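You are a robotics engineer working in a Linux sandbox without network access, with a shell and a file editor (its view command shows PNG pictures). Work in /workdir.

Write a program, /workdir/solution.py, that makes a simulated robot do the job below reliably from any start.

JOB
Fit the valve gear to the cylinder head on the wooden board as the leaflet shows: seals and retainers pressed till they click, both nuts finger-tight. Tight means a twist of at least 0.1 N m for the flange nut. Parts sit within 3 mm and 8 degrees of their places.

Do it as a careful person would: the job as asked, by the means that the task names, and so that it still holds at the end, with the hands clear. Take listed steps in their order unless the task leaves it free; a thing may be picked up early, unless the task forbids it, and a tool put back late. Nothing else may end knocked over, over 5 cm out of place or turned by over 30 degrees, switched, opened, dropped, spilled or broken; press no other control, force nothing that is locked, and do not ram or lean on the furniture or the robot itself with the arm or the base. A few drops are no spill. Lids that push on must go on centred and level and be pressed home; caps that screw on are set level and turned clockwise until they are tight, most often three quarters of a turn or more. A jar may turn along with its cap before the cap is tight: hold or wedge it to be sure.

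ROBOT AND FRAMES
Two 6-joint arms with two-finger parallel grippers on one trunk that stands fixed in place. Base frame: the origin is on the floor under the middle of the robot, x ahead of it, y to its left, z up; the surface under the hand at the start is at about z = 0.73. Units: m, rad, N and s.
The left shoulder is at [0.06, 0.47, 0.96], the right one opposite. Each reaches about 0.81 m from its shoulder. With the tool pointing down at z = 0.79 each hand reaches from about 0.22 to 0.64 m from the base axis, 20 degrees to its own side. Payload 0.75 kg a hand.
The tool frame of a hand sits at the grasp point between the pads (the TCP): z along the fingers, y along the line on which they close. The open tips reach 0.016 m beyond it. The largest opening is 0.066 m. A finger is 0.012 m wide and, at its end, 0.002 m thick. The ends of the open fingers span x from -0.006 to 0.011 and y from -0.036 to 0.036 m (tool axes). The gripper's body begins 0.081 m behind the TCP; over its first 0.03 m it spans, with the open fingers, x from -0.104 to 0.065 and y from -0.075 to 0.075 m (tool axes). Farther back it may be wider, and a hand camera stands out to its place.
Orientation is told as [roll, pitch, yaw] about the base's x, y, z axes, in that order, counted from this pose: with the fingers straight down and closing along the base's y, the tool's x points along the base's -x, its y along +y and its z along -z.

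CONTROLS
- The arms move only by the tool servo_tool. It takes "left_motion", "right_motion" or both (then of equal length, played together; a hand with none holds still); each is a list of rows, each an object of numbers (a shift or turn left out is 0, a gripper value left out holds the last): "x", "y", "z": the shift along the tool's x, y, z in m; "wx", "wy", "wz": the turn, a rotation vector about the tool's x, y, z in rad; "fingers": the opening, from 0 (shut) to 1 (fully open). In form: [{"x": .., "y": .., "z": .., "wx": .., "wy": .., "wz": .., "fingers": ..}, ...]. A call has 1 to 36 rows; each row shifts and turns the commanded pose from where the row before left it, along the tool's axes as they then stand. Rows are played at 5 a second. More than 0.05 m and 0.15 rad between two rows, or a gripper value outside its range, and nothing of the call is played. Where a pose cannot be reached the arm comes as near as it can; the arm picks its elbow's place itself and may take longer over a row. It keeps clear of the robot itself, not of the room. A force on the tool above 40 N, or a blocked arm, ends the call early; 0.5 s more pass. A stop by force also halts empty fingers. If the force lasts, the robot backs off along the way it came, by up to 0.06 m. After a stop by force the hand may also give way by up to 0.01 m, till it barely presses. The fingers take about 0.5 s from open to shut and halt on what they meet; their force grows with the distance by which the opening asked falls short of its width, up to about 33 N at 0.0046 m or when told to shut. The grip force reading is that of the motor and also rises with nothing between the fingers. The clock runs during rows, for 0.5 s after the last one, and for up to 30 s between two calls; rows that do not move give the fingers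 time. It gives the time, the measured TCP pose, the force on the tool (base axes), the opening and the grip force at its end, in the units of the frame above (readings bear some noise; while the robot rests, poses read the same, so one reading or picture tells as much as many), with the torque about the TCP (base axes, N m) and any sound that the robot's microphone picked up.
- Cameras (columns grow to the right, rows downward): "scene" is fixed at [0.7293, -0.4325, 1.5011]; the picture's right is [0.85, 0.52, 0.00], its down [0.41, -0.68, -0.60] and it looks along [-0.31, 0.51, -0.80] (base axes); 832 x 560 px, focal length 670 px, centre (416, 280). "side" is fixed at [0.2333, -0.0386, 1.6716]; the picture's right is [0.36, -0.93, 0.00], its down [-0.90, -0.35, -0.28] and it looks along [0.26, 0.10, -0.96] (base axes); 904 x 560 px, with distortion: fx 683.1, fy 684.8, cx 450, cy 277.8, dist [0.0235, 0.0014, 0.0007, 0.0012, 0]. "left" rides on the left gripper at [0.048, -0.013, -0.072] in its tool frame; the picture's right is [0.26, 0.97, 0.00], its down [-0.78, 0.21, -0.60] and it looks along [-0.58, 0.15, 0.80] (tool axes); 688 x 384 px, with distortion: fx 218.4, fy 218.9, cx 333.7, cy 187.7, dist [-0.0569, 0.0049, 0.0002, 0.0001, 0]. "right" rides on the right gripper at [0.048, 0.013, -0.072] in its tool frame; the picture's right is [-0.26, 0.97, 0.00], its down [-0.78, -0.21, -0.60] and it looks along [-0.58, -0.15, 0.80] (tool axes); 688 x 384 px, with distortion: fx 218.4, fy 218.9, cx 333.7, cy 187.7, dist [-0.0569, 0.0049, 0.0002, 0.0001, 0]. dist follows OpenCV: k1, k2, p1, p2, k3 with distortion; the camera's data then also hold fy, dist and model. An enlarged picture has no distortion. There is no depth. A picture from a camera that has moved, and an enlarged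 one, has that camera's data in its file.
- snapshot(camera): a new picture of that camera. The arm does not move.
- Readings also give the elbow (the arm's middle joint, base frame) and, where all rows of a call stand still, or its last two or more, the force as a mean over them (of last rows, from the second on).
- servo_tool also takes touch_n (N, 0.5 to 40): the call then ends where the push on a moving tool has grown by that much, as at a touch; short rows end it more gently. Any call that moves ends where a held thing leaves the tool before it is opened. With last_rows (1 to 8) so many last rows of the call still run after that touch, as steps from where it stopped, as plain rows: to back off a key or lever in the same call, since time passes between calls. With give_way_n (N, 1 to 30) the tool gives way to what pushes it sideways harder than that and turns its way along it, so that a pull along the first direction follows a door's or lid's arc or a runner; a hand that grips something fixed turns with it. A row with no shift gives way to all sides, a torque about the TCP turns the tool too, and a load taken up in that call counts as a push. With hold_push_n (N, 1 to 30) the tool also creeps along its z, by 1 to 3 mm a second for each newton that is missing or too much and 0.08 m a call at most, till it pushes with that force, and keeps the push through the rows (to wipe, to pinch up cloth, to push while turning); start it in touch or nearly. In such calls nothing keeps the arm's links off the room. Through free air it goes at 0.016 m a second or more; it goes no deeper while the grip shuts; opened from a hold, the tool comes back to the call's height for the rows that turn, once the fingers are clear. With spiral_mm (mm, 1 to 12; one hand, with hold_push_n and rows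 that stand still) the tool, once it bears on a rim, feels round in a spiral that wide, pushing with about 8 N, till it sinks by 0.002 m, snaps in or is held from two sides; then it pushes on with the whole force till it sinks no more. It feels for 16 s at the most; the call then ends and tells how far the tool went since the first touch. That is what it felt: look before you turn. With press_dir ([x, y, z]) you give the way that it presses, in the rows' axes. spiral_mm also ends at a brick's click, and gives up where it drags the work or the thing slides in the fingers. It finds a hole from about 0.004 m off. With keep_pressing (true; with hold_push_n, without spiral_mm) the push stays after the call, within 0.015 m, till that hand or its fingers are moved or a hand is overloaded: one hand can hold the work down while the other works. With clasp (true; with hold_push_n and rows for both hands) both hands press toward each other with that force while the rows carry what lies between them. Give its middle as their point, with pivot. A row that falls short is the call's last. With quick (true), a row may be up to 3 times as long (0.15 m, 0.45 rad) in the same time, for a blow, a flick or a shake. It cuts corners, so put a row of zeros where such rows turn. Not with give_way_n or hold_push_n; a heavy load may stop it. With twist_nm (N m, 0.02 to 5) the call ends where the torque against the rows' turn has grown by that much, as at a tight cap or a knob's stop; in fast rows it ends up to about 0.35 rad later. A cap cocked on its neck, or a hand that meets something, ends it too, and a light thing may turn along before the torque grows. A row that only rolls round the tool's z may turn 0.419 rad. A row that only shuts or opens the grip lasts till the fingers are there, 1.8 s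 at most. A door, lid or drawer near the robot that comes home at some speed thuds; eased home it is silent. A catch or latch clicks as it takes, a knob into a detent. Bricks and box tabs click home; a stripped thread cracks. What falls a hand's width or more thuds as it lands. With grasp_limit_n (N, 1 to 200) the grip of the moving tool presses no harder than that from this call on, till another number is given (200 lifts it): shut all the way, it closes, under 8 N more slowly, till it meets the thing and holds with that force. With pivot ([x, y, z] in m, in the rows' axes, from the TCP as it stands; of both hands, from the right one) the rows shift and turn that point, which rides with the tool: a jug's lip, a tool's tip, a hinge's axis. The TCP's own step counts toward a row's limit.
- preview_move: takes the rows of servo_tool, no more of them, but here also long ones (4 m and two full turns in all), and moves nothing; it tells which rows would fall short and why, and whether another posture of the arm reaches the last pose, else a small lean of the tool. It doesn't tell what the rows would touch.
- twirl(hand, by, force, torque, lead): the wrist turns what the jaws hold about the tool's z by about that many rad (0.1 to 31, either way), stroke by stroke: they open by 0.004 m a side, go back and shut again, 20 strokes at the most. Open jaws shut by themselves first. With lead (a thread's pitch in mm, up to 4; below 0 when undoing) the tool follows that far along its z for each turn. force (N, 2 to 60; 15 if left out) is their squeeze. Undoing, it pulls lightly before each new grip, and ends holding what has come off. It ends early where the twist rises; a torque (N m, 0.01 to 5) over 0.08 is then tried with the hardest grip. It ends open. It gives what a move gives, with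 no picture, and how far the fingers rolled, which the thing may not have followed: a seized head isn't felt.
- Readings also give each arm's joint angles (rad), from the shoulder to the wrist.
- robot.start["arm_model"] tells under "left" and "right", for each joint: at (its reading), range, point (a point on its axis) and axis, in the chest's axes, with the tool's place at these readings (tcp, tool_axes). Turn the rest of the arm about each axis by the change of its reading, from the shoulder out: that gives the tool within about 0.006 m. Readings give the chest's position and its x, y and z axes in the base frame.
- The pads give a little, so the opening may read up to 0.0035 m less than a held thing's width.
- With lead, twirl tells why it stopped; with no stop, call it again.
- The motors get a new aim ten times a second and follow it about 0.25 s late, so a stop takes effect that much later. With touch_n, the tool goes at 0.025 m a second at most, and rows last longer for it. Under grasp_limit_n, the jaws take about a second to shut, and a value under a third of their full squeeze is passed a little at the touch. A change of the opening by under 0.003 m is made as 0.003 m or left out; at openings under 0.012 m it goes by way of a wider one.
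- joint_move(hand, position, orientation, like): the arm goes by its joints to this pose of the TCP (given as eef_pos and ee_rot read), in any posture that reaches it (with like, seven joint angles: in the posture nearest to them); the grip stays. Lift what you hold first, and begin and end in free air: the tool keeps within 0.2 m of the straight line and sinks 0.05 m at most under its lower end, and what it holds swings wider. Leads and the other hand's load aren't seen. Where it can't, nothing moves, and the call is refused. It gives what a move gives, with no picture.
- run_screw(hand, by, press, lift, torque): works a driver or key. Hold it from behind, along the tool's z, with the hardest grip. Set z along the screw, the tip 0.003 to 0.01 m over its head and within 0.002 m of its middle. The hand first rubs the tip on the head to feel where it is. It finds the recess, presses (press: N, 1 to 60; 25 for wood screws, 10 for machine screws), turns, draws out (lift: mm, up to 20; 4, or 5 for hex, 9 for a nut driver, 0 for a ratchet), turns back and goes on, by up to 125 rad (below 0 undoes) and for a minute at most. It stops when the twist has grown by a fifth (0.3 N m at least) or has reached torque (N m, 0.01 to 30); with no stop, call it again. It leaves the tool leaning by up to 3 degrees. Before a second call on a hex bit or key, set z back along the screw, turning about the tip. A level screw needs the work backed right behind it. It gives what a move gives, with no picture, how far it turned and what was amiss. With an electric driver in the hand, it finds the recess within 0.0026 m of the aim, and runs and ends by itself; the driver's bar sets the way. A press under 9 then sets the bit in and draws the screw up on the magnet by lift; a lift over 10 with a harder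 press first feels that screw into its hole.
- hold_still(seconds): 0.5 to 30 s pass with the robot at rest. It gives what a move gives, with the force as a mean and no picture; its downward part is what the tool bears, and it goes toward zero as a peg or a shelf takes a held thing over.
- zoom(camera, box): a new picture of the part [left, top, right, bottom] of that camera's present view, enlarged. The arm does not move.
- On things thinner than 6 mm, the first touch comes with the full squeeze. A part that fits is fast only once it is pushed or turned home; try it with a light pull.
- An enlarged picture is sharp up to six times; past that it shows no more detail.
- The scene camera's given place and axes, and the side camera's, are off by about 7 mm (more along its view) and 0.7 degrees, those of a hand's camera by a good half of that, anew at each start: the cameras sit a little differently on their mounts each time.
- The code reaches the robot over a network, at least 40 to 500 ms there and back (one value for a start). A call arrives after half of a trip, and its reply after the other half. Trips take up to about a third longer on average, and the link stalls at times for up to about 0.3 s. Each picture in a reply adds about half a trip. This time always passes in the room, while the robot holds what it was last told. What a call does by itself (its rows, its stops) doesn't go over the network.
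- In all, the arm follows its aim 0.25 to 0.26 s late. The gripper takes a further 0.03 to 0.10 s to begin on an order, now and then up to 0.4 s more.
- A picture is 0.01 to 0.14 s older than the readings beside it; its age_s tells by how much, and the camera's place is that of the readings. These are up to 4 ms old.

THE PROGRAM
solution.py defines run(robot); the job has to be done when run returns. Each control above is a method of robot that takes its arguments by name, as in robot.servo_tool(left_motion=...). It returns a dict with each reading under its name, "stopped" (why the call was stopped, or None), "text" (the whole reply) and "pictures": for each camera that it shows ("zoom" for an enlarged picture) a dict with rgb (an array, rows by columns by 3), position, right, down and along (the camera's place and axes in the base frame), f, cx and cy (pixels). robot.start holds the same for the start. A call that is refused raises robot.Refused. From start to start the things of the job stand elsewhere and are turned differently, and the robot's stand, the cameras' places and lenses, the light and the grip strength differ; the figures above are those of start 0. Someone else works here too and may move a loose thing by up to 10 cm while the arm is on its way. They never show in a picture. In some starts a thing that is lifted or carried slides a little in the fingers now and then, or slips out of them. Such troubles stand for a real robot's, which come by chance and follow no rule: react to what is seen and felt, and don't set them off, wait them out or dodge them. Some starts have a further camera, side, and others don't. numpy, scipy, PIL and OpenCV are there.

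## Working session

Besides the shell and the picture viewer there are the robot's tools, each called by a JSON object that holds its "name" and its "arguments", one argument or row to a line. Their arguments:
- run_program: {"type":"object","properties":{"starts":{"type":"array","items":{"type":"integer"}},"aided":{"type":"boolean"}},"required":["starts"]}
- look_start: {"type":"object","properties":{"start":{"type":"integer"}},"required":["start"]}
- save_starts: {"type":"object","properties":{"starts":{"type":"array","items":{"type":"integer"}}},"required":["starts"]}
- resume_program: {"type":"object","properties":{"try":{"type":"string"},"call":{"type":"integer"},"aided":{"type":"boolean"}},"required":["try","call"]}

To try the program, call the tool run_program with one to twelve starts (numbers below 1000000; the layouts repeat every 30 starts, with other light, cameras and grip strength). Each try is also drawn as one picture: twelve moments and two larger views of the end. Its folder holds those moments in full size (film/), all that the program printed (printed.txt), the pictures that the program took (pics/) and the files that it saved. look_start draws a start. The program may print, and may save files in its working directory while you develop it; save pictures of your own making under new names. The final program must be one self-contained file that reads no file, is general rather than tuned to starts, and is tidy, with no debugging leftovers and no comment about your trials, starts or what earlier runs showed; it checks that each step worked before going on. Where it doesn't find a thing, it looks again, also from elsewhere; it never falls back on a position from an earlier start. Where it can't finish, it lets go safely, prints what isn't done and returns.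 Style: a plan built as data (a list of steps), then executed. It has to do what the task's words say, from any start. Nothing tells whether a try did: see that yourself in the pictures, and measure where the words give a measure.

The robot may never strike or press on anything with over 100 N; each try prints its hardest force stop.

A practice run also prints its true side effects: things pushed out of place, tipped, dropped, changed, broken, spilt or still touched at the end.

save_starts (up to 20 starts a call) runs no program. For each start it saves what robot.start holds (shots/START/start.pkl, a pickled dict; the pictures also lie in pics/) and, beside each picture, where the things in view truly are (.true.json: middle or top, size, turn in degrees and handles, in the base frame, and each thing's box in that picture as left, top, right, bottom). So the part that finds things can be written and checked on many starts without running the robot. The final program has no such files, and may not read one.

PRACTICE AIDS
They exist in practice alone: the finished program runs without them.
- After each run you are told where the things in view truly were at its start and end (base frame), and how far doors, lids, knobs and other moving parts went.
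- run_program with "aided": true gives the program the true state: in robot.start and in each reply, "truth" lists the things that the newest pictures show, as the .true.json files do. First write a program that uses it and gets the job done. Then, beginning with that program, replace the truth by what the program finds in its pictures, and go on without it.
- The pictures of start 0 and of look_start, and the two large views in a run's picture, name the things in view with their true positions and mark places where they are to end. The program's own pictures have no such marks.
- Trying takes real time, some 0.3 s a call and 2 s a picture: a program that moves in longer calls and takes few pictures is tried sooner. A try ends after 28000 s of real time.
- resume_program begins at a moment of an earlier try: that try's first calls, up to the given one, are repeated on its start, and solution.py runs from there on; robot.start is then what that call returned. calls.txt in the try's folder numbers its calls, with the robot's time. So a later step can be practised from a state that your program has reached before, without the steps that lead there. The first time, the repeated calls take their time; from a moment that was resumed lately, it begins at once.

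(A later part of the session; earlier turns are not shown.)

{"name": "run_program", "arguments": {
  "starts": [0,1,2,3]
}}

```text
start 0: the program ran to its end; ended at 2058 s after 1196 calls; force stops 0; side effects: none; picture: runs/024_start0/film.png
truly, at the start (base frame, m): spring seat middle [0.479, 0.127, 0.752], turned -90.0 degrees; inner valve spring middle [0.536, 0.127, 0.759], turned -90.0 degrees; outer valve spring middle [0.536, 0.18, 0.759], turned -90.0 degrees; spring seat middle [0.479, -0.097, 0.752], turned -90.0 degrees; inner valve spring middle [0.536, -0.097, 0.759], turned -90.0 degrees; outer valve spring middle [0.536, -0.15, 0.759], turned -90.0 degrees; rocker carrier middle [0.595, -0.168, 0.751], turned -90.0 degrees; stem seal middle [0.479, 0.175, 0.748], turned -90.0 degrees; spring retainer middle [0.597, 0.123, 0.748], turned -90.0 degrees; flange nut middle [0.479, 0.22, 0.748], turned -90.0 degrees; stem seal middle [0.479, -0.145, 0.748], turned -90.0 degrees; spring retainer middle [0.597, -0.093, 0.748], turned -90.0 degrees; flange nut middle [0.479, -0.19, 0.748], turned -90.0 degrees; float bowl middle [0.482, -0.27, 0.752], turned -90.0 degrees; lapped cylinder head middle [0.541, 0.016, 0.806], turned -90.0 degrees; jet baffle middle [0.467, -0.34, 0.735], turned -90.0 degrees
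truly, at the end (base frame, m): spring seat middle [0.569, 0.011, 0.8], turned -89.0 degrees; inner valve spring middle [0.57, 0.01, 0.817], turned -89.0 degrees; outer valve spring middle [0.571, 0.01, 0.817], turned -50.0 degrees; spring seat middle [0.521, 0.011, 0.8], turned -87.0 degrees; inner valve spring middle [0.522, 0.011, 0.817], turned -111.0 degrees; outer valve spring middle [0.523, 0.011, 0.817], turned -39.0 degrees; rocker carrier middle [0.545, 0.01, 0.847], turned -90.0 degrees; stem seal middle [0.569, 0.01, 0.814], turned -45.0 degrees; spring retainer middle [0.569, 0.01, 0.835], turned -87.0 degrees; flange nut middle [0.545, 0.043, 0.862], turned -87.0 degrees; stem seal middle [0.521, 0.011, 0.814], turned -31.0 degrees; spring retainer middle [0.521, 0.011, 0.835], turned -119.0 degrees; flange nut middle [0.544, -0.021, 0.862], turned -67.0 degrees; jet baffle middle [0.467, -0.34, 0.735], turned -90.0 degrees; float bowl middle [0.482, -0.27, 0.752], turned -90.0 degrees; bowl nut middle [0.527, -0.335, 0.737], turned -90.0 degrees
1193 head 0.59 [-0.2 -0.1 -0.1  1.9  0.1  4.1]
1194 nut 40 58.4 slipped 16 twist 0.45
1196 DONE

start 1: the program ran to its end; ended at 223 s after 106 calls; force stops 0; side effects: none; picture: runs/024_start1/film.png
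truly, at the start (base frame, m): spring seat middle [0.479, 0.127, 0.752], turned -90.0 degrees; inner valve spring middle [0.536, 0.127, 0.759], turned -90.0 degrees; outer valve spring middle [0.536, 0.18, 0.759], turned -90.0 degrees; spring seat middle [0.479, -0.097, 0.752], turned -90.0 degrees; inner valve spring middle [0.536, -0.097, 0.759], turned -90.0 degrees; outer valve spring middle [0.536, -0.15, 0.759], turned -90.0 degrees; rocker carrier middle [0.595, -0.168, 0.751], turned -90.0 degrees; stem seal middle [0.479, 0.175, 0.748], turned -90.0 degrees; spring retainer middle [0.597, 0.123, 0.748], turned -90.0 degrees; flange nut middle [0.479, 0.22, 0.748], turned -90.0 degrees; stem seal middle [0.479, -0.145, 0.748], turned -90.0 degrees; spring retainer middle [0.597, -0.093, 0.748], turned -90.0 degrees; flange nut middle [0.479, -0.19, 0.748], turned -90.0 degrees; float bowl middle [0.482, -0.27, 0.752], turned -90.0 degrees; lapped cylinder head middle [0.541, 0.016, 0.806], turned -90.0 degrees; parts board middle [0.539, 0.015, 0.742], turned -90.0 degrees
truly, at the end (base frame, m): spring seat middle [0.564, 0.014, 0.812], turned -147.0 degrees; inner valve spring middle [0.536, 0.127, 0.759], turned -90.0 degrees; outer valve spring middle [0.536, 0.18, 0.759], turned -90.0 degrees; spring seat middle [0.479, -0.097, 0.752], turned -90.0 degrees; inner valve spring middle [0.536, -0.097, 0.759], turned -90.0 degrees; outer valve spring middle [0.536, -0.15, 0.759], turned -90.0 degrees; rocker carrier middle [0.595, -0.168, 0.751], turned -90.0 degrees; stem seal middle [0.479, 0.175, 0.748], turned -90.0 degrees; spring retainer middle [0.597, 0.123, 0.748], turned -90.0 degrees; flange nut middle [0.479, 0.22, 0.748], turned -90.0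 degrees; stem seal middle [0.479, -0.145, 0.748], turned -90.0 degrees; spring retainer middle [0.597, -0.093, 0.748], turned -90.0 degrees; flange nut middle [0.479, -0.19, 0.748], turned -90.0 degrees; lapped cylinder head middle [0.541, 0.016, 0.806], turned -90.0 degrees; parts board middle [0.539, 0.015, 0.742], turned -90.0 degrees; leaflet middle [0.8, 0.007, 0.863], turned -89.0 degrees
 105 head 0.68 [ 0.   0.2  0.2 -0.3 -0.   0.3]
 106 seated 0.16 [23.3 -0.6 -1.1] [ 6.4 -3.5]
 106 TROUBLE the spring seat is not seen in its place

start 2: the program ran to its end; ended at 269 s after 123 calls; force stops 0; side effects: none; picture: runs/024_start2/film.png
truly, at the start (base frame, m): spring seat middle [0.479, 0.127, 0.752], turned -90.0 degrees; inner valve spring middle [0.536, 0.127, 0.759], turned -90.0 degrees; outer valve spring middle [0.536, 0.18, 0.759], turned -90.0 degrees; spring seat middle [0.479, -0.097, 0.752], turned -90.0 degrees; inner valve spring middle [0.536, -0.097, 0.759], turned -90.0 degrees; outer valve spring middle [0.536, -0.15, 0.759], turned -90.0 degrees; rocker carrier middle [0.595, -0.168, 0.751], turned -90.0 degrees; stem seal middle [0.479, 0.175, 0.748], turned -90.0 degrees; spring retainer middle [0.597, 0.123, 0.748], turned -90.0 degrees; flange nut middle [0.479, 0.22, 0.748], turned -90.0 degrees; stem seal middle [0.479, -0.145, 0.748], turned -90.0 degrees; spring retainer middle [0.597, -0.093, 0.748], turned -90.0 degrees; flange nut middle [0.479, -0.19, 0.748], turned -90.0 degrees; lapped cylinder head middle [0.541, 0.016, 0.806], turned -90.0 degrees; float bowl middle [0.482, -0.27, 0.752], turned -90.0 degrees; parts board middle [0.539, 0.015, 0.742], turned -90.0 degrees
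truly, at the end (base frame, m): spring seat middle [0.563, 0.015, 0.8], turned -55.0 degrees; inner valve spring middle [0.536, 0.127, 0.759], turned -90.0 degrees; outer valve spring middle [0.536, 0.18, 0.759], turned -90.0 degrees; spring seat middle [0.479, -0.097, 0.752], turned -90.0 degrees; inner valve spring middle [0.536, -0.097, 0.759], turned -90.0 degrees; outer valve spring middle [0.536, -0.15, 0.759], turned -90.0 degrees; rocker carrier middle [0.595, -0.168, 0.751], turned -90.0 degrees; stem seal middle [0.479, 0.175, 0.748], turned -90.0 degrees; spring retainer middle [0.597, 0.123, 0.748], turned -90.0 degrees; flange nut middle [0.479, 0.22, 0.748], turned -90.0 degrees; stem seal middle [0.479, -0.145, 0.748], turned -90.0 degrees; spring retainer middle [0.597, -0.093, 0.748], turned -90.0 degrees; flange nut middle [0.479, -0.19, 0.748], turned -90.0 degrees; lapped cylinder head middle [0.54, 0.016, 0.806], turned -90.0 degrees; parts board middle [0.539, 0.015, 0.742], turned -90.0 degrees; leaflet middle [0.797, 0.016, 0.863], turned -88.0 degrees
 123 seated 0.67 [24.4 -0.7 -0. ] [-17.   -9.8]
 123 MARK 1 fit spring seat
 123 TROUBLE no spring seat was found within reach

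start 3: the program ran to its end; ended at 215 s after 109 calls; force stops 0; side effects: none; picture: runs/024_start3/film.png
truly, at the start (base frame, m): spring seat middle [0.479, 0.127, 0.752], turned -90.0 degrees; inner valve spring middle [0.536, 0.127, 0.759], turned -90.0 degrees; outer valve spring middle [0.536, 0.18, 0.759], turned -90.0 degrees; spring seat middle [0.479, -0.097, 0.752], turned -90.0 degrees; inner valve spring middle [0.536, -0.097, 0.759], turned -90.0 degrees; outer valve spring middle [0.536, -0.15, 0.759], turned -90.0 degrees; rocker carrier middle [0.595, -0.168, 0.751], turned -90.0 degrees; stem seal middle [0.479, 0.175, 0.748], turned -90.0 degrees; spring retainer middle [0.597, 0.123, 0.748], turned -90.0 degrees; flange nut middle [0.479, 0.22, 0.748], turned -90.0 degrees; stem seal middle [0.479, -0.145, 0.748], turned -90.0 degrees; spring retainer middle [0.597, -0.093, 0.748], turned -90.0 degrees; flange nut middle [0.479, -0.19, 0.748], turned -90.0 degrees; float bowl middle [0.482, -0.27, 0.752], turned -90.0 degrees; jet baffle middle [0.467, -0.34, 0.735], turned -90.0 degrees; lapped cylinder head middle [0.541, 0.016, 0.806], turned -90.0 degrees
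truly, at the end (base frame, m): spring seat middle [0.563, 0.015, 0.8], turned -38.0 degrees; inner valve spring middle [0.536, 0.127, 0.759], turned -90.0 degrees; outer valve spring middle [0.536, 0.18, 0.759], turned -90.0 degrees; spring seat middle [0.479, -0.097, 0.752], turned -90.0 degrees; inner valve spring middle [0.536, -0.097, 0.759], turned -90.0 degrees; outer valve spring middle [0.536, -0.15, 0.759], turned -90.0 degrees; rocker carrier middle [0.595, -0.168, 0.751], turned -90.0 degrees; stem seal middle [0.479, 0.175, 0.748], turned -90.0 degrees; spring retainer middle [0.597, 0.123, 0.748], turned -90.0 degrees; flange nut middle [0.479, 0.22, 0.748], turned -90.0 degrees; stem seal middle [0.479, -0.145, 0.748], turned -90.0 degrees; spring retainer middle [0.597, -0.093, 0.748], turned -90.0 degrees; flange nut middle [0.479, -0.19, 0.748], turned -90.0 degrees; lapped cylinder head middle [0.541, 0.016, 0.806], turned -90.0 degrees; parts board middle [0.539, 0.015, 0.742], turned -90.0 degrees; leaflet middle [0.794, 0.02, 0.863], turned -92.0 degrees
 108 head 0.74 [-0.3 -0.9 -0.6 -0.7  0.5 -1.6]
 109 seated 0.0 [24.  0.  0.] [0. 0.]
 109 TROUBLE the spring seat is not seen in its place
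```

```bash
cd /workdir && ls && ls src dev && wc -l src/*.py && cat src/a_geo.py src/d_arm.py
```

```text
dev
pics
runs
shots
solution.py
src
start0
v
dev:
arm0.py
arm1.py
base.py
cal.pkl
cal2.pkl
e1.py
e10.py
e11.py
e12.py
e13.py
e14.py
e15.py
e16.py
e17.py
e2.py
e3.py
e4.py
e5.py
e6.py
e7.py
e8.py
e9.py
fitm.py
head.pkl
headm.py
hook.py
lib.py
mk.sh
mont.py
mount.pkl
plot.py
poses.pkl
rs.py
sh.py
t1.py
t10.py
t11.py
t12.py
t13.py
t14.py
t15.py
t16.py
t17.py
t18.py
t19.py
t2.py
t20.py
t21.py
t22.py
t23.py
t24.py
t25.py
t26.py
t27.py
t28.py
t3.py
t4.py
t5.py
t6.py
t7.py
t8.py
t9.py
tq.py
tq2.py
tq3.py
tr.py
vis0.py

src:
a_geo.py
b_shape1.py
b_shape2.py
c_view.py
d_arm.py
e_kit.py
f_cell.py
g_parts.py
h_work.py
i_fit.py
j_plan.py
   93 src/a_geo.py
  122 src/b_shape1.py
  120 src/b_shape2.py
  198 src/c_view.py
  255 src/d_arm.py
   69 src/e_kit.py
   96 src/f_cell.py
  148 src/g_parts.py
  127 src/h_work.py
  130 src/i_fit.py
   20 src/j_plan.py
 1378 total
from dataclasses import dataclass
from functools import lru_cache

import cv2
import numpy as np
from scipy.optimize import least_squares, lsq_linear
from scipy.spatial import ConvexHull
from scipy.spatial.transform import Rotation

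MM = 1e-3
DEG = np.pi / 180
UP = np.array([0.0, 0.0, 1.0])
FINGERS_DOWN = np.diag([-1.0, 1.0, -1.0])
TABLE = 0.73
WIDE = 0.066
STILL = {'x': 0.0}


class Trouble(Exception):
    """A step did not work out."""


# ---------------------------------------------------------------- geometry

def rot(vector):
    return cv2.Rodrigues(np.array(vector, float))[0]


def rotvec(matrix):
    return Rotation.from_matrix(matrix).as_rotvec()


def unit(v):
    return v / (np.linalg.norm(v, axis=-1, keepdims=True) + 1e-12)


def frame(position=(0, 0, 0), turn=np.eye(3)):
    pose = np.eye(4)
    pose[:3, :3], pose[:3, 3] = turn, position
    return pose


def inverse(pose):
    return frame(-pose[:3, :3].T @ pose[:3, 3], pose[:3, :3].T)


def carry(pose, points):
    return np.asarray(points) @ pose[:3, :3].T + pose[:3, 3]


def shifted(pose, shift):
    return frame(shift) @ pose


def nudged(pose, step):
    """The pose shifted by step[:3] and turned about its own origin by step[3:]."""
    return frame(pose[:3, 3] + step[:3], rot(step[3:]) @ pose[:3, :3])


def difference(pose, other):
    return np.r_[pose[:3, 3] - other[:3, 3], rotvec(pose[:3, :3] @ other[:3, :3].T)]


def turned(pose, centre, vector):
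    return frame(centre, rot(vector)) @ shifted(pose, -np.asarray(centre))


def upright(position, yaw=0.0):
    return frame(position, rot(UP * yaw))


def yaw_of(pose):
    return np.arctan2(pose[1, 0], pose[0, 0])


def wrapped(angle, period):
    return (angle + period / 2) % period - period / 2


def square(matrix):
    u, _, v = np.linalg.svd(matrix)
    return u @ v


def leaning(heading, tilt):
    """Tool axes with the fingers leaning towards heading and closing along a level line."""
    return rot(UP * heading) @ rot([0, -tilt, 0]) @ FINGERS_DOWN


def grid(*axes):
    return np.stack(np.meshgrid(*axes, indexing='ij'), -1).reshape(-1, len(axes))


# ---------------------------------------------------------------- arms

class Arm:
    """One arm: its kinematics, the errors of its readings, and moves that allow for its friction."""
    JOINTS = [0, 1, 3, 4, 5, 6]
    SAG = np.array([0, -12, 1, 0, 0, 0]) * 1e-3
    FRICTION = np.array([2.3, 22, 7, 2.5, 2.5, 2.5]) * 1e-3
    STIFFNESS = np.array([200, 265, 280, 100, 140, 100])
    DOUBT = np.array([0.05] * 6 + [0.004] * 3 + [0.007] * 3 + [0.02] * 4)

    def __init__(self, robot, name):
        self.robot, self.name = robot, name
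        start, model = robot.start, robot.start['arm_model'][name]
        chest = frame(start['chest position'], square(np.transpose(start['chest axes'])))
        self.home, self.limits = np.array(model['at'])[self.JOINTS], np.array(model['range'])[self.JOINTS]
        self.pivots = carry(chest, np.array(model['point'])[self.JOINTS])
        self.axes = unit(np.array(model['axis'])[self.JOINTS]) @ chest[:3, :3].T
        self.rest = chest @ frame(model['tcp'], square(np.transpose(model['tool_axes'])))
        self.shoulder = self.pivots[1]
        self.mount = inverse(self.rest) @ camera_frame(start['pictures'][name])
        self.errors, self.grip = np.zeros(len(self.DOUBT)), np.eye(4)
        self.heard, self.parked = '', False
        self.read(start)
        self.aim, self.way = self.q, np.zeros(6)
        self.command = self.chain(self.q + self.lead(self.q))[0]

    def chain(self, q):
        """The tool's pose as the robot reads it at these joint angles, and its Jacobian."""
        turn, shift, axes, pivots = np.eye(3), np.zeros(3), [], []
        for axis, pivot, angle in zip(self.axes, self.pivots, q - self.home):
            axes.append(turn @ axis)
            pivots.append(turn @ pivot + shift)
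            turn = turn @ rot(axis * angle)
            shift = pivots[-1] - turn @ pivot
        pose = frame(shift, turn) @ self.rest
        return pose, np.c_[np.cross(axes, pose[:3, 3] - pivots), axes].T

    def bent(self, q, errors):
        """The true joint angles: the readings with their offsets and what the weight bends."""
        levers = self.chain(q)[1][2, 1:5] / [0.5, 0.4, 0.2, 0.2]
        return q + errors[:6] + np.r_[0, errors[12:] * levers, 0]

    def camera(self, q, errors=None):
        errors = self.errors if errors is None else errors
        return self.chain(self.bent(q, errors))[0] @ nudged(self.mount, errors[6:12])

    def tool(self, q=None):
        """Where the grasp point truly is."""
        return self.chain(self.bent(self.q if q is None else q, self.errors))[0] @ self.grip

    def solve(self, pose, q):
        for _ in range(40):
            now, jacobian = self.chain(q)
            gap = difference(pose, now)
            if np.abs(gap).max() < 1e-5:
                return q
            step = np.linalg.solve(jacobian.T @ jacobian + 1e-6 * np.eye(6), jacobian.T @ gap)
            q = np.clip(q + step * min(1, 0.4 / np.abs(step).max()), *self.limits.T)
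        return None

    def joints_for(self, pose, seed=None):
        """The readings at which the tool truly has this pose; None if it is out of easy reach."""
        true = self.solve(pose @ inverse(self.grip), self.bent(self.aim if seed is None else seed, self.errors))
        if true is None:
            return None
        q = true
        for _ in range(3):
            q = q + true - self.bent(q, self.errors)
        inside = (q > self.limits[:, 0] + 0.06) & (q < self.limits[:, 1] - 0.06)
        return q if inside.all() else None

    def heading_to(self, point):
        return np.arctan2(point[1] - self.shoulder[1], point[0] - self.shoulder[0])

    def read(self, reply):
        def field(key):
            return np.array(reply[f'{self.name}_{key}'])

        q = field('joint angles')[self.JOINTS]
        pose, jacobian = self.chain(q)
        told = frame(field('eef_pos'), Rotation.from_euler('xyz', field('ee_rot')).as_matrix() @ FINGERS_DOWN)
        weights = np.array([10, 10, 10, 1, 1, 1])
        self.q = q + np.linalg.lstsq(np.vstack([weights[:, None] * jacobian, 1.4 * np.eye(6)]),
                                     np.r_[weights * difference(told, pose), np.zeros(6)], rcond=None)[0]
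        self.width, self.reply = float(field('grip_width')), reply
        self.heard += str(reply.get('heard', ''))

    def posture(self, pose):
        """The usual posture for a pose, if it keeps the elbow and the wrist bent."""
        q = self.joints_for(pose, np.r_[self.heading_to(pose[:3, 3]), self.home[1:3], 0, 0.9, 0])
        return q if q is not None and q[2] > 0.3 and q[4] > 0.12 else None

    def line(self, pose, step=0.02, start=None):
        """Joint angles along the straight line to a pose."""
        q = self.aim if start is None else start
        origin = self.tool(q)
        gap = difference(pose, origin)
        count = int(np.ceil(max(np.linalg.norm(gap[:3]) / step, np.linalg.norm(gap[3:]) / 0.1, 0.1) - 0.01))
        path = []
        for share in np.arange(1, count + 1) / count:
            q = self.joints_for(nudged(origin, gap * share), q)
            if q is None:
                raise Trouble(f'out of the {self.name} arm\'s reach')
            path.append(q)
        return path

    def swing(self, q, start=None):
        """Joint angles along the straight line in joint space."""
        start = self.aim if start is None else start
        far = np.linalg.norm(self.tool(q)[:3, 3] - self.tool(start)[:3, 3])
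        count = int(max(far / 0.025, np.abs(q - start).max() / 0.1)) + 2
        return [start + (q - start) * (0.5 - 0.5 * np.cos(np.pi * (k + 1) / count)) for k in range(count)]

    def arc(self, centre, angle, sink=0.0):
        """Joint angles along a turn of the tool about an upright line."""
        count, origin, path = int(np.ceil(abs(angle) / (5 * DEG))) or 1, self.tool(self.aim), [self.aim]
        for share in np.arange(1, count + 1) / count:
            path += self.line(shifted(turned(origin, centre, UP * angle * share), -UP * sink * share), start=path[-1])[-1:]
        return path[1:]

    def rows_to(self, command):
        gap = difference(command, self.command)
        count = int(max(np.linalg.norm(gap[:3]) / 0.049, np.linalg.norm(gap[3:]) / 0.145)) + 1
        rows = []
        for _ in range(count):
            step = gap.reshape(2, 3) / count @ self.command[:3, :3]
            rows.append(dict(zip(('x', 'y', 'z', 'wx', 'wy', 'wz'), step.ravel().tolist())))
            self.command = nudged(self.command, gap / count)
        return rows

    def lead(self, q):
        """What each joint must be told beyond q, for the weight and for friction."""
        load = np.r_[1, abs(self.chain(q)[1][2, 1]) / 0.55, 1, 1, 1, 1]
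        return load * (self.SAG + self.FRICTION * self.way)

    def rows(self, path):
        rows = []
        for q in path:
            self.way = np.clip(self.way + (q - self.aim) / 0.002, -1, 1)
            self.aim = q
            rows += self.rows_to(self.chain(q + self.lead(q))[0])
        return rows

    def play(self, rows, **options):
        """Plays rows; tells whether they all ran."""
        self.parked = False
        for first in range(0, len(rows), 36):
            self.read(self.robot.servo_tool(**{f'{self.name}_motion': rows[first:first + 36]}, **options))
            if self.reply['stopped']:
                self.aim, self.way, self.command = self.q, np.zeros(6), self.chain(self.q)[0]
                return False
        return True

    def settle(self, gain=1.0):
        """Takes the place where the arm has come to rest in free air for its aim."""
        implied = self.chain(self.q + self.lead(self.q))[0]
        self.command = nudged(self.command, difference(implied, self.command) * ([gain] * 3 + [0.4 * gain] * 3))
        told = self.solve(self.command, self.q)
        self.aim = self.q if told is None else told - self.lead(self.q)

    def move(self, path, opening=None, gain=1.0):
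        """A move through free air."""
        rows = self.rows(path) + [STILL]
        if opening is not None:
            rows[0]['fingers'] = finger_order(opening)
        if not self.play(rows):
            raise Trouble(f'the {self.name} arm was stopped: {self.reply["stopped"]}')
        self.settle(gain)

    def set_fingers(self, opening):
        self.play([{'fingers': finger_order(opening)}, STILL])
        self.settle()

    def place(self, point):
        """Where a point of the tool is."""
        return carry(self.tool(), point)

    def lag(self, point):
        """How far a point of the tool stays above where it is aimed."""
        return (self.place(point) - carry(self.tool(self.aim), point))[2]

    def jacobian(self, point):
        """How a point of the tool shifts with each joint."""
        pose, jacobian = self.chain(self.bent(self.q, self.errors))
        return jacobian[:3] + np.cross(jacobian[3:].T, carry(pose @ self.grip, point) - pose[:3, 3]).T

    def hover(self, goal, point, tolerance, slant=np.zeros(3)):
        """Comes down to a pose, the same way each time, till the readings say that it is there."""
        aside = np.cross(UP, unit(goal[:3, 3] - self.shoulder)) * 0.002
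        for attempt in range(7):
            miss = self.place(point) - carry(goal, point)
            note('  hover', miss * 1e3)
            if np.hypot(*(miss - slant * miss[2])[:2]) < tolerance * (1 + 0.1 * attempt) and abs(miss[2]) < 0.002:
                break
            path = self.line(shifted(goal, (UP + slant) * 0.012 + aside), 0.008)
            self.move(path + self.line(goal, 0.004, path[-1]), gain=0.6 if attempt else 0.9)
        self.settle()

    def lower(self, point, place, slack, slant=np.zeros(3), sway=0.0):
        """Takes a point of the tool down to a place in short steps, swaying where it sticks. Tells whether it got there."""
        free, stuck, least = [0, 4], False, self.lag(point)
        while (miss := self.place(point) - place)[2] > 0.0007:
            if self.lag(point) - least > slack:
                return False
            drop = 0.0015 if stuck else max(miss[2] / np.ceil(miss[2] / 0.0035), 0.0015)
            q = self.line(shifted(self.tool(self.aim), -(UP + slant) * drop))[-1]
            rates = self.jacobian(point)
            q[free] -= 0.3 * np.linalg.solve(rates[:2, free], np.clip((miss - slant * miss[2])[:2], -0.002, 0.002))
            swing = np.eye(6)[0] * sway / np.linalg.norm(rates[:, 0])
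            if not self.play(self.rows([q + side * swing for side in ((1, 1, -1, -1, 0) if stuck and sway else (0,))])):
                raise Trouble(f'the {self.name} arm was stopped: {self.reply["stopped"]}')
            progress = miss[2] - (self.place(point) - place)[2]
            stuck = progress < 0.35 * drop
            if progress > 0.6 * drop:
                least = min(self.lag(point), least + 0.3 * drop)
        return True

    def press(self, force, point):
        """Bears straight down with a point of the tool, each joint taking its share."""
        self.aim, self.way = self.q, np.array([0, 1, 0, 0, 0, 0])
        target = self.chain(self.q + self.lead(self.q) - force * self.jacobian(point)[2] / self.STIFFNESS)[0]
        middle = nudged(self.command, difference(target, self.command) / 2)
        return self.play(self.rows_to(middle) + self.rows_to(target) + [STILL] * 2)

    def twist(self):
        """The torque on the tool about the vertical."""
        return self.reply[f'{self.name}_ft_torque'][2]

    def look(self, point, radius):
        """An enlarged picture from the hand's camera of what lies within radius of a point."""
        picture = zoom(self.robot, self.name, self.camera(self.q), point, radius)
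        q = self.solve(camera_frame(picture) @ inverse(self.mount), self.q)
        self.q = self.q if q is None else q
        return View(picture, self.camera(self.q))


def finger_order(opening):
    return float(np.clip((opening - 0.0007) / 0.0652, 0, 1))


def zoom(robot, camera, pose, point, radius):
    lens = robot.start['pictures'][camera]
    height, width = lens['rgb'].shape[:2]
    local = carry(inverse(pose), point)
    ray = local[:2] / max(local[2], 0.01)
    k1, k2 = lens.get('dist', (0, 0))[:2]
    squared = min(ray @ ray, 4.0)
    centre = np.array([lens['cx'], lens['cy']]) + lens['f'] * ray * (1 + k1 * squared + k2 * squared ** 2)
    half = np.clip(lens['f'] * radius / max(local[2], 0.01) * np.sqrt(1 + squared), height / 12, height / 2)
    half = np.array([half * width / height, half])
    centre = np.clip(centre, half, [width, height] - half)
    box = np.rint(np.r_[centre - half, centre + half]).astype(int).tolist()
    return robot.zoom(camera=camera, box=box)['pictures']['zoom']
```

```bash
cd /workdir && cat src/e_kit.py src/f_cell.py src/g_parts.py
```

```text
# ---------------------------------------------------------------- the kit (sizes in mm)

@dataclass(eq=False)
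class Kind:
    name: str
    shape: Shape
    count: int
    tint: tuple         # how warm, how green and how bright it is
    width: float        # across the grip
    corner: float       # of the fingertips, above its foot
    release: float      # height of its foot above the deck where it is let go
    seated: float       # the same where it belongs
    stand: float = 0.0  # height of its foot above the board where it lies ready
    ahead: float = 2.0  # of its middle, before the corner of the fingertips
    entry: float = 46.0  # height of its post

    @property
    def turns(self):
        """The turns about its axis at which it is worth looking for."""
        count = {INNER: 8, OUTER: 8, NUT: 4}.get(self, 1)
        return self.shape.period * np.arange(count) / count

    def grasp(self, tilt):
        """The tool's pose on a part that stands at the origin."""
        axes = leaning(0, tilt)
        return frame((np.array([-self.ahead, 0, self.corner]) - axes @ Fingers.CORNER) * MM, axes)

    def likeness(self, rgb):
        """How well colours suit it; a fuller shade of its own hue does too."""
        total = rgb.sum(-1) + 20
        red, green, blue = np.moveaxis(rgb, -1, 0) / total
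        hue = np.stack([red - blue, (2 * green - red - blue) / 1.73], -1) / [0.11, 0.045]
        own = np.array(self.tint[:2]) / [0.11, 0.045]
        gap = hue - own * np.clip(hue @ own / (own @ own), 1, 1.6)[..., None]
        return np.exp(-0.5 * (np.square(gap).sum(-1) + ((np.log(total / 330) - self.tint[2]) / 0.6) ** 2)).astype(np.float32)


SEAT = Kind('spring seat', Ring([(13.87, 0), (13.87, 0.7), (13.2, 1.8), (6.54, 1.8), (6.54, 4.6), (6.2, 4.95)],
                                [(13.87, 0.4), (6.54, 1.8), (6.54, 4.6), (5.41, 4.95)], (10, 1.8)),
            2, (0.28, 0.08, 0.1), width=27.7, corner=-3.5, release=12.5, seated=0, stand=8)
SEAL = Kind('stem seal', Ring([(6.33, 0), (6.33, 5.76), (6.19, 5.76), (6.19, 11.43), (5.5, 12)],
                              [(6.33, 0), (6.33, 5.76), (6.33, 8.65), (6.33, 9.69), (6.19, 11.43), (2.9, 12)], (4.3, 12)),
            2, (0.03, 0.21, -0.5), width=12.6, corner=4, release=15, seated=11)
INNER = Kind('inner spring', Spring(8.41, 1.0, (0, 0.75, 7.25, 8), (1, 2.2, 31.8, 33)),
             2, (-0.24, -0.065, -0.4), width=18.8, corner=20, release=3.3, seated=1.8)
OUTER = Kind('outer spring', Spring(12.0, 1.5, (0, 0.75, 5.25, 6), (1.5, 3.3, 30.7, 32.5)),
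             2, (0.11, 0.01, -0.6), width=27, corner=20, release=3.3, seated=1.8)
RETAINER = Kind('retainer', Ring([(6, 0), (6, 5.82), (13.5, 5.82), (13.5, 10.89), (13.02, 11.5)],
                                 [(13.5, 5.82), (13.5, 10.89), (13.02, 11.5), (5.69, 11.5), (2.98, 11.5)], (9.5, 11.5)),
                2, (0.04, 0.01, 0.3), width=27, corner=4, release=34, seated=32)
CARRIER = Kind('rocker carrier', Carrier(), 1, (0.04, 0.01, 0.3), width=18, corner=5, release=41, seated=40, ahead=24, entry=72)
NUT = Kind('flange nut', Nut(), 2, (0.31, 0.07, -0.2), width=14.1, corner=5, release=67, seated=65.3, entry=72)
KINDS = (SEAT, SEAL, INNER, OUTER, RETAINER, CARRIER, NUT)
NUT_HOME, PITCH = 58.1, 1.25 * MM
TIP = Fingers.CORNER * MM
TILTS = np.array([25, 30, 35, 40]) * DEG
AIMS = ((-0.2, 0), (-0.5, 0), (-0.2, 0), (-1, 0), (-0.5, 0.7), (-0.5, -0.7), (0.5, 0), (-1.5, 0), (0, 0))


@dataclass(eq=False)
class Part:
    kind: Kind
    pose: np.ndarray
    score: float = 0.0
    post: tuple = None       # where on the head it has been put
    held: np.ndarray = None  # its pose in the frame of the tool that holds it
    clicked: bool = False


# ---------------------------------------------------------------- finding things

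class Bench:
    """The robot and what it knows of the things before it."""

    def __init__(self, robot):
        self.robot = robot
        self.arms = [Arm(robot, name) for name in ('left', 'right')]
        self.fixed = [name for name in ('scene', 'side') if name in robot.start['pictures']]
        self.head, self.head_pose, self.board = Head(), None, None
        self.sightings, self.parts = [], []

    def park(self, arm):
        heading = -np.sign(arm.shoulder[1]) * 25 * DEG
        place = arm.shoulder + [0.27 * np.cos(heading), 0.27 * np.sin(heading), 0.04]
        if not arm.parked:
            arm.move(arm.swing(arm.posture(frame(place, leaning(heading, 10 * DEG)))))
        arm.parked = True

    def fixed_view(self, name, point, radius):
        picture = zoom(self.robot, name, camera_frame(self.robot.start['pictures'][name]), point, radius)
        return View(picture, camera_frame(picture))

    def head_guesses(self, pose, eye, wide):
        middle = carry(pose, self.head.middle)
        sight = unit(middle - eye)
        side = unit(np.cross(UP, sight))
        steps = (-1, 0, 1) if wide else (0,)
        return [shifted(turned(pose, middle, 0.07 * (a * sight + b * side + c * np.cross(sight, side))), d * 0.011 * sight)
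                for a, b, c, d in grid(steps, steps, steps, (-1, 0, 1))]

    def find_head(self):
        """Searches the table for the rim of the head, and checks each likely place from close by."""
        corner, counts, step = np.array([0.25, -0.45, TABLE + 0.012 + Head.HEIGHT * MM]), (340, 600), 0.0015
        middle, yaws = corner + [0.28, 0.45, 0], np.arange(0, 360, 8) * DEG
        lookers = [lambda p, r, name=name: self.fixed_view(name, p, r) for name in self.fixed]
        for look in lookers + [arm.look for arm in self.arms]:
            scores = sweep(look(middle, 1.0), self.head.flat, yaws, corner, counts, step)
            for i, j in summits(scores.max(0), 4, 20):
                guess = upright(corner + [i * step, j * step, 0], yaws[scores[:, i, j].argmax()])
                view = look(carry(guess, self.head.middle), 0.085)
                guesses = [nudged(guess, np.r_[0, 0, 0, UP * a * DEG]) for a in (-4, 0, 4)]
                score, pose = locate([view], self.head, guesses, 0.012, [0.015] * 3 + [0.05] * 3, 0.0012)
                if score > 0.33:
                    self.head_pose = upright(pose[:3, 3], yaw_of(pose))
                    return
        raise Trouble('the cylinder head was not found')

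    def adjust(self):
        """Fits both arms' errors and the head's pose to all the sightings of the head."""
        size, rough = len(Arm.DOUBT), np.r_[self.rough_head[:2, 3], TABLE + 0.068, yaw_of(self.rough_head)]
        doubt = np.r_[Arm.DOUBT, Arm.DOUBT, 0.03, 0.03, 0.01, 0.1]
        middle = frame(self.head.middle)

        def misfits(x):
            x = x * doubt
            head = upright(rough[:3] + x[-4:-1], rough[3] + x[-1]) @ middle
            rows = [difference(self.arms[k].camera(q, x[k * size:(k + 1) * size]) @ seen @ middle, head)
                    for k, q, seen in self.sightings]
            return np.array(rows) / ([0.00015] * 3 + [0.0012] * 3)

        x = np.r_[self.arms[0].errors, self.arms[1].errors, self.head_pose[:3, 3] - rough[:3], 0] / doubt
        x = least_squares(lambda x: np.r_[misfits(x).ravel(), x], x, method='lm', xtol=1e-4, ftol=1e-4).x
        for k, arm in enumerate(self.arms):
            arm.errors = (x * doubt)[k * size:(k + 1) * size]
        self.head_pose = upright(rough[:3] + (x * doubt)[-4:-1], rough[3] + x[-1] * doubt[-1])
        return np.abs(misfits(x)).max(1)

    def calibrate(self):
        """Each hand looks at the head from several sides, which shows the errors of its readings."""
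        self.rough_head = self.head_pose
        stations = ((0, 15, 0, 150), (0, 32, 0, 115), (-30, 40, 0, 120), (30, 40, 0, 120), (15, 25, 25, 130),
                    (-15, 25, -25, 130), (-35, 50, 0, 150), (25, 50, 0, 150), (0, 8, 0, 180))
        for k, arm in enumerate(self.arms):
            for swivel, tilt, roll, distance in stations:
                middle = carry(self.head_pose, self.head.middle)
                heading = arm.heading_to(middle)
                axes = leaning(heading + swivel * DEG, tilt * DEG) @ rot(UP * roll * DEG)
                back = -axes[:, 2] * distance * MM
                for extra in (0, 0.02, 0.04, 0.06, 0.08):
                    q = arm.joints_for(frame(middle + back - extra * rot(UP * heading)[:, 0], axes))
                    if q is not None and q[2] > 0.6 and q[4] > 0.15:
                        break
                else:
                    continue
                arm.move(arm.swing(q), opening=WIDE)
                view = arm.look(middle, 0.075)
                few = sum(entry[0] == k for entry in self.sightings) < 3
                score, pose = locate([view], self.head, self.head_guesses(self.head_pose, view.eye, few),
                                     0.035 if few else 0.012, [0.015] * 3 + [0.06] * 3, 0.0012, best=5)
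                if score > 0.4:
                    self.sightings.append((k, arm.q, inverse(view.pose) @ pose))
                    self.adjust()
            self.park(arm)
        self.board = self.head_pose[2, 3] - Head.HEIGHT * MM

    def view(self, arm, point, radius, target=None):
        """A picture from a hand's camera, with all that may hide the target."""
        view = arm.look(point, radius)
        view.screens = [(Fingers(arm.width + 0.001), arm.tool())]
        for part in self.parts:
            pose = part.pose if part.held is None else arm.tool() @ part.held
            if part is not target and np.linalg.norm(pose[:3, 3] - point) < 0.1:
                view.screens.append((part.kind.shape, pose))
        if target is not self.head:
            view.screens.append((self.head, self.head_pose))
        return view

    def find_fingers(self, arm):
        """Measures where the fingertips are in the hand's camera."""
        views = []
        for opening in (0.045, 0.016):
            arm.set_fingers(opening)
            view = arm.look(carry(arm.tool(), [0, 0, 0.005]), 0.028)
            view.pose = inverse(arm.tool()) @ view.pose
            views.append((view, Fingers(arm.width)))
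        poses = [refine([view], fingers, np.eye(4), np.eye(4), [0.001] * 3 + [0.004] * 3, (16, 12, 8, 6, 4, 3, 2, 2))
                 for view, fingers in views]
        steps = [difference(pose, np.eye(4)) for score, pose in poses if score > 0.3]
        note('fingers', [round(s, 2) for s, _ in poses], np.array(steps) * 1e3)
        if steps:
            arm.grip = arm.grip @ nudged(np.eye(4), np.mean(steps, 0))
        arm.set_fingers(WIDE)

    def spot(self, view, kind, middle, level):
        """What looks like parts of a kind that stand on a level round a point."""
        shape, step, counts = kind.shape, 0.0008, (380, 380)
        corner = np.r_[middle[:2] - step * counts[0] / 2, level]
        yaws = np.arange(0, shape.period, 0.2 * 0.012 / shape.radius) if kind in (NUT, CARRIER) else np.zeros(1)
        scores = sweep(view, shape.top, yaws, corner, counts, step)
        colours = kind.likeness(view.flattened(corner + UP * shape.height * 0.8, counts, step))
        colours = cv2.blur(colours, (int(kind.width * 0.7 * MM / step) | 1,) * 2)
        found = []
        for i, j in summits(scores.max(0) * (0.1 + colours), 5, 6):
            place = corner + [i * step, j * step, 0]
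            if np.hypot(*(place - self.head_pose[:3, 3])[:2]) > 0.07 and view.shows(place[None] + shape.middle)[0]:
                turns = np.arange(8) * np.pi / 4 if kind in (INNER, OUTER) else [yaws[scores[:, i, j].argmax()]]
                score, pose = max((refine([view], shape, upright(place, yaw), upright(place, yaw),
                                          [0.002, 0.002, 0.0005, 0.002, 0.002, 0.2], (4, 3, 2, 2)) for yaw in turns),
                                  key=lambda entry: entry[0])
                found.append(Part(kind, upright(np.r_[pose[:2, 3], level], yaw_of(pose)), score * min(1, 0.2 + 2 * float(colours[i, j]))))
        return [part for part in found if part.score > 0.3]

    def overlook(self, arm, middle, kinds):
        """Looks down on the place round a point, from as near above it as the arm comes."""
        heading = arm.heading_to(middle) * 0.7
        for back in np.arange(0.03, 0.2, 0.02):
            q = arm.posture(frame(middle + rot(UP * heading) @ [-back, 0, 0.16], leaning(heading, 6 * DEG)))
            if q is not None and q[2] > 0.6:
                self.travel(arm, arm.tool(q), WIDE)
                view = arm.look(middle, 0.12)
                view.screens = [(Fingers(arm.width), arm.tool())]
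                keep('over', view)
                return [part for kind in kinds for part in self.spot(view, kind, middle, self.board + kind.stand * MM)]
        return []

    def survey(self, kinds):
        """Looks for the loose parts of these kinds, first beside the head and then farther round it."""
        self.parts = [part for part in self.parts if part.post is not None or part.kind not in kinds]
        found = []
        for offsets in (((0, 0.15), (0.05, 0.19)), ((-0.1, 0.08), (-0.06, 0.27), (0.08, 0.08))):
            for arm in self.arms:
                for x, y in offsets:
                    middle = np.r_[self.head_pose[:2, 3] + [x, y * np.sign(arm.shoulder[1])], self.board]
                    found += self.overlook(arm, middle, kinds)
                self.park(arm)
            chosen = []
            for part in sorted(found, key=lambda part: -part.score):
                wanted = part.kind.count - sum(other.kind is part.kind for other in self.parts + chosen)
                if wanted and all(np.hypot(*(part.pose - other.pose)[:2, 3]) > 0.012 for other in chosen):
                    chosen.append(part)
            if all(sum(part.kind is kind for part in self.parts + chosen) == kind.count for kind in kinds):
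                break
        self.parts += chosen

    # ------------------------------------------------------------ getting about

    def obstacles(self, without=None):
        things = [(self.head, self.head_pose)] + [(p.kind.shape, p.pose) for p in self.parts if p is not without and p.held is None]
        columns = []
        for shape, pose in things:
            x, y, radius, top = shape.columns().T
            columns.append(np.insert(carry(pose, np.c_[x, y, top]), 2, radius, axis=1))
        return np.vstack(columns)

    def clearance(self, arm, tool, opening, columns):
        """How near the hand comes to each obstacle."""
        camera = carry(arm.mount, grid([-21, 0, 21], [-21, 0, 21], [-20, 3]) * MM)
        points = carry(tool, np.vstack([hand_skin(round(opening, 3)), camera]))
        points = points[points[:, 2] < columns[:, 3].max() + 0.02, None]
        beside = np.hypot(points[..., 0] - columns[:, 0], points[..., 1] - columns[:, 1]) - columns[:, 2]
        above = points[..., 2] - columns[:, 3]
        return np.where((beside > 0) & (above > 0), np.hypot(beside, above), np.maximum(beside, above)).min(0, initial=1)

    def stance(self, arm, grasp, place, rise, opening, headings, columns):
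        """The best heading for a grasp at a place from where the hand can rise, and what speaks against it."""
        best = (np.inf, 0.0)
        apart = np.hypot(*(columns[:, :2] - place[:2]).T)
        columns = columns[(apart > 0.003) & (apart < 0.25)]
        for heading in headings:
            if np.cos(heading - arm.heading_to(place)) < 0.3:
                continue
            tool = upright(place, heading) @ grasp
            low, high = arm.posture(tool), arm.posture(shifted(tool, UP * rise))
            if low is None or high is None:
                continue
            room = self.clearance(arm, tool, opening, columns).min()
            cost = 3 * np.exp(-room / 0.003) + np.exp((0.6 - high[2]) / 0.15) + np.exp((0.25 - low[4]) / 0.1) + 1.5 * low[3] ** 2
            best = min(best, (cost, heading))
        return best

    def aloft(self, arm, tool):
        """Joint angles for the tool raised until all that it may hold clears the head."""
        corner = carry(tool, TIP)
        rise = max(0.0, self.head_pose[2, 3] + 0.105 - corner[2])
        for lean in np.arange(0, 25, 3) * DEG:
            q = arm.posture(shifted(turned(tool, corner, -lean * tool[:3, 1]), UP * rise))
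            if q is not None:
                return q
        raise Trouble(f'out of the {arm.name} arm\'s reach')

    def clear(self, arm):
        """Lifts a hand out of the work and takes it aside."""
        if not arm.parked:
            arm.move(arm.line(arm.tool(self.aloft(arm, arm.tool(arm.aim)))))
            self.park(arm)

    def travel(self, arm, tool, opening=None, slant=np.zeros(3)):
        """Up, across and down to a pose, with the other arm out of the way."""
        for other in self.arms:
            if other is not arm:
                self.clear(other)
        near = shifted(tool, (UP + slant) * 0.012)
        up, over = self.aloft(arm, arm.tool(arm.aim)), self.aloft(arm, near)
        path = arm.line(arm.tool(up))
        path += arm.swing(over, path[-1]) + arm.line(near, start=over)
        arm.move(path + arm.line(tool, 0.005, path[-1]), opening)


@lru_cache(None)
def hand_skin(opening):
    return Fingers(opening).skin()
```

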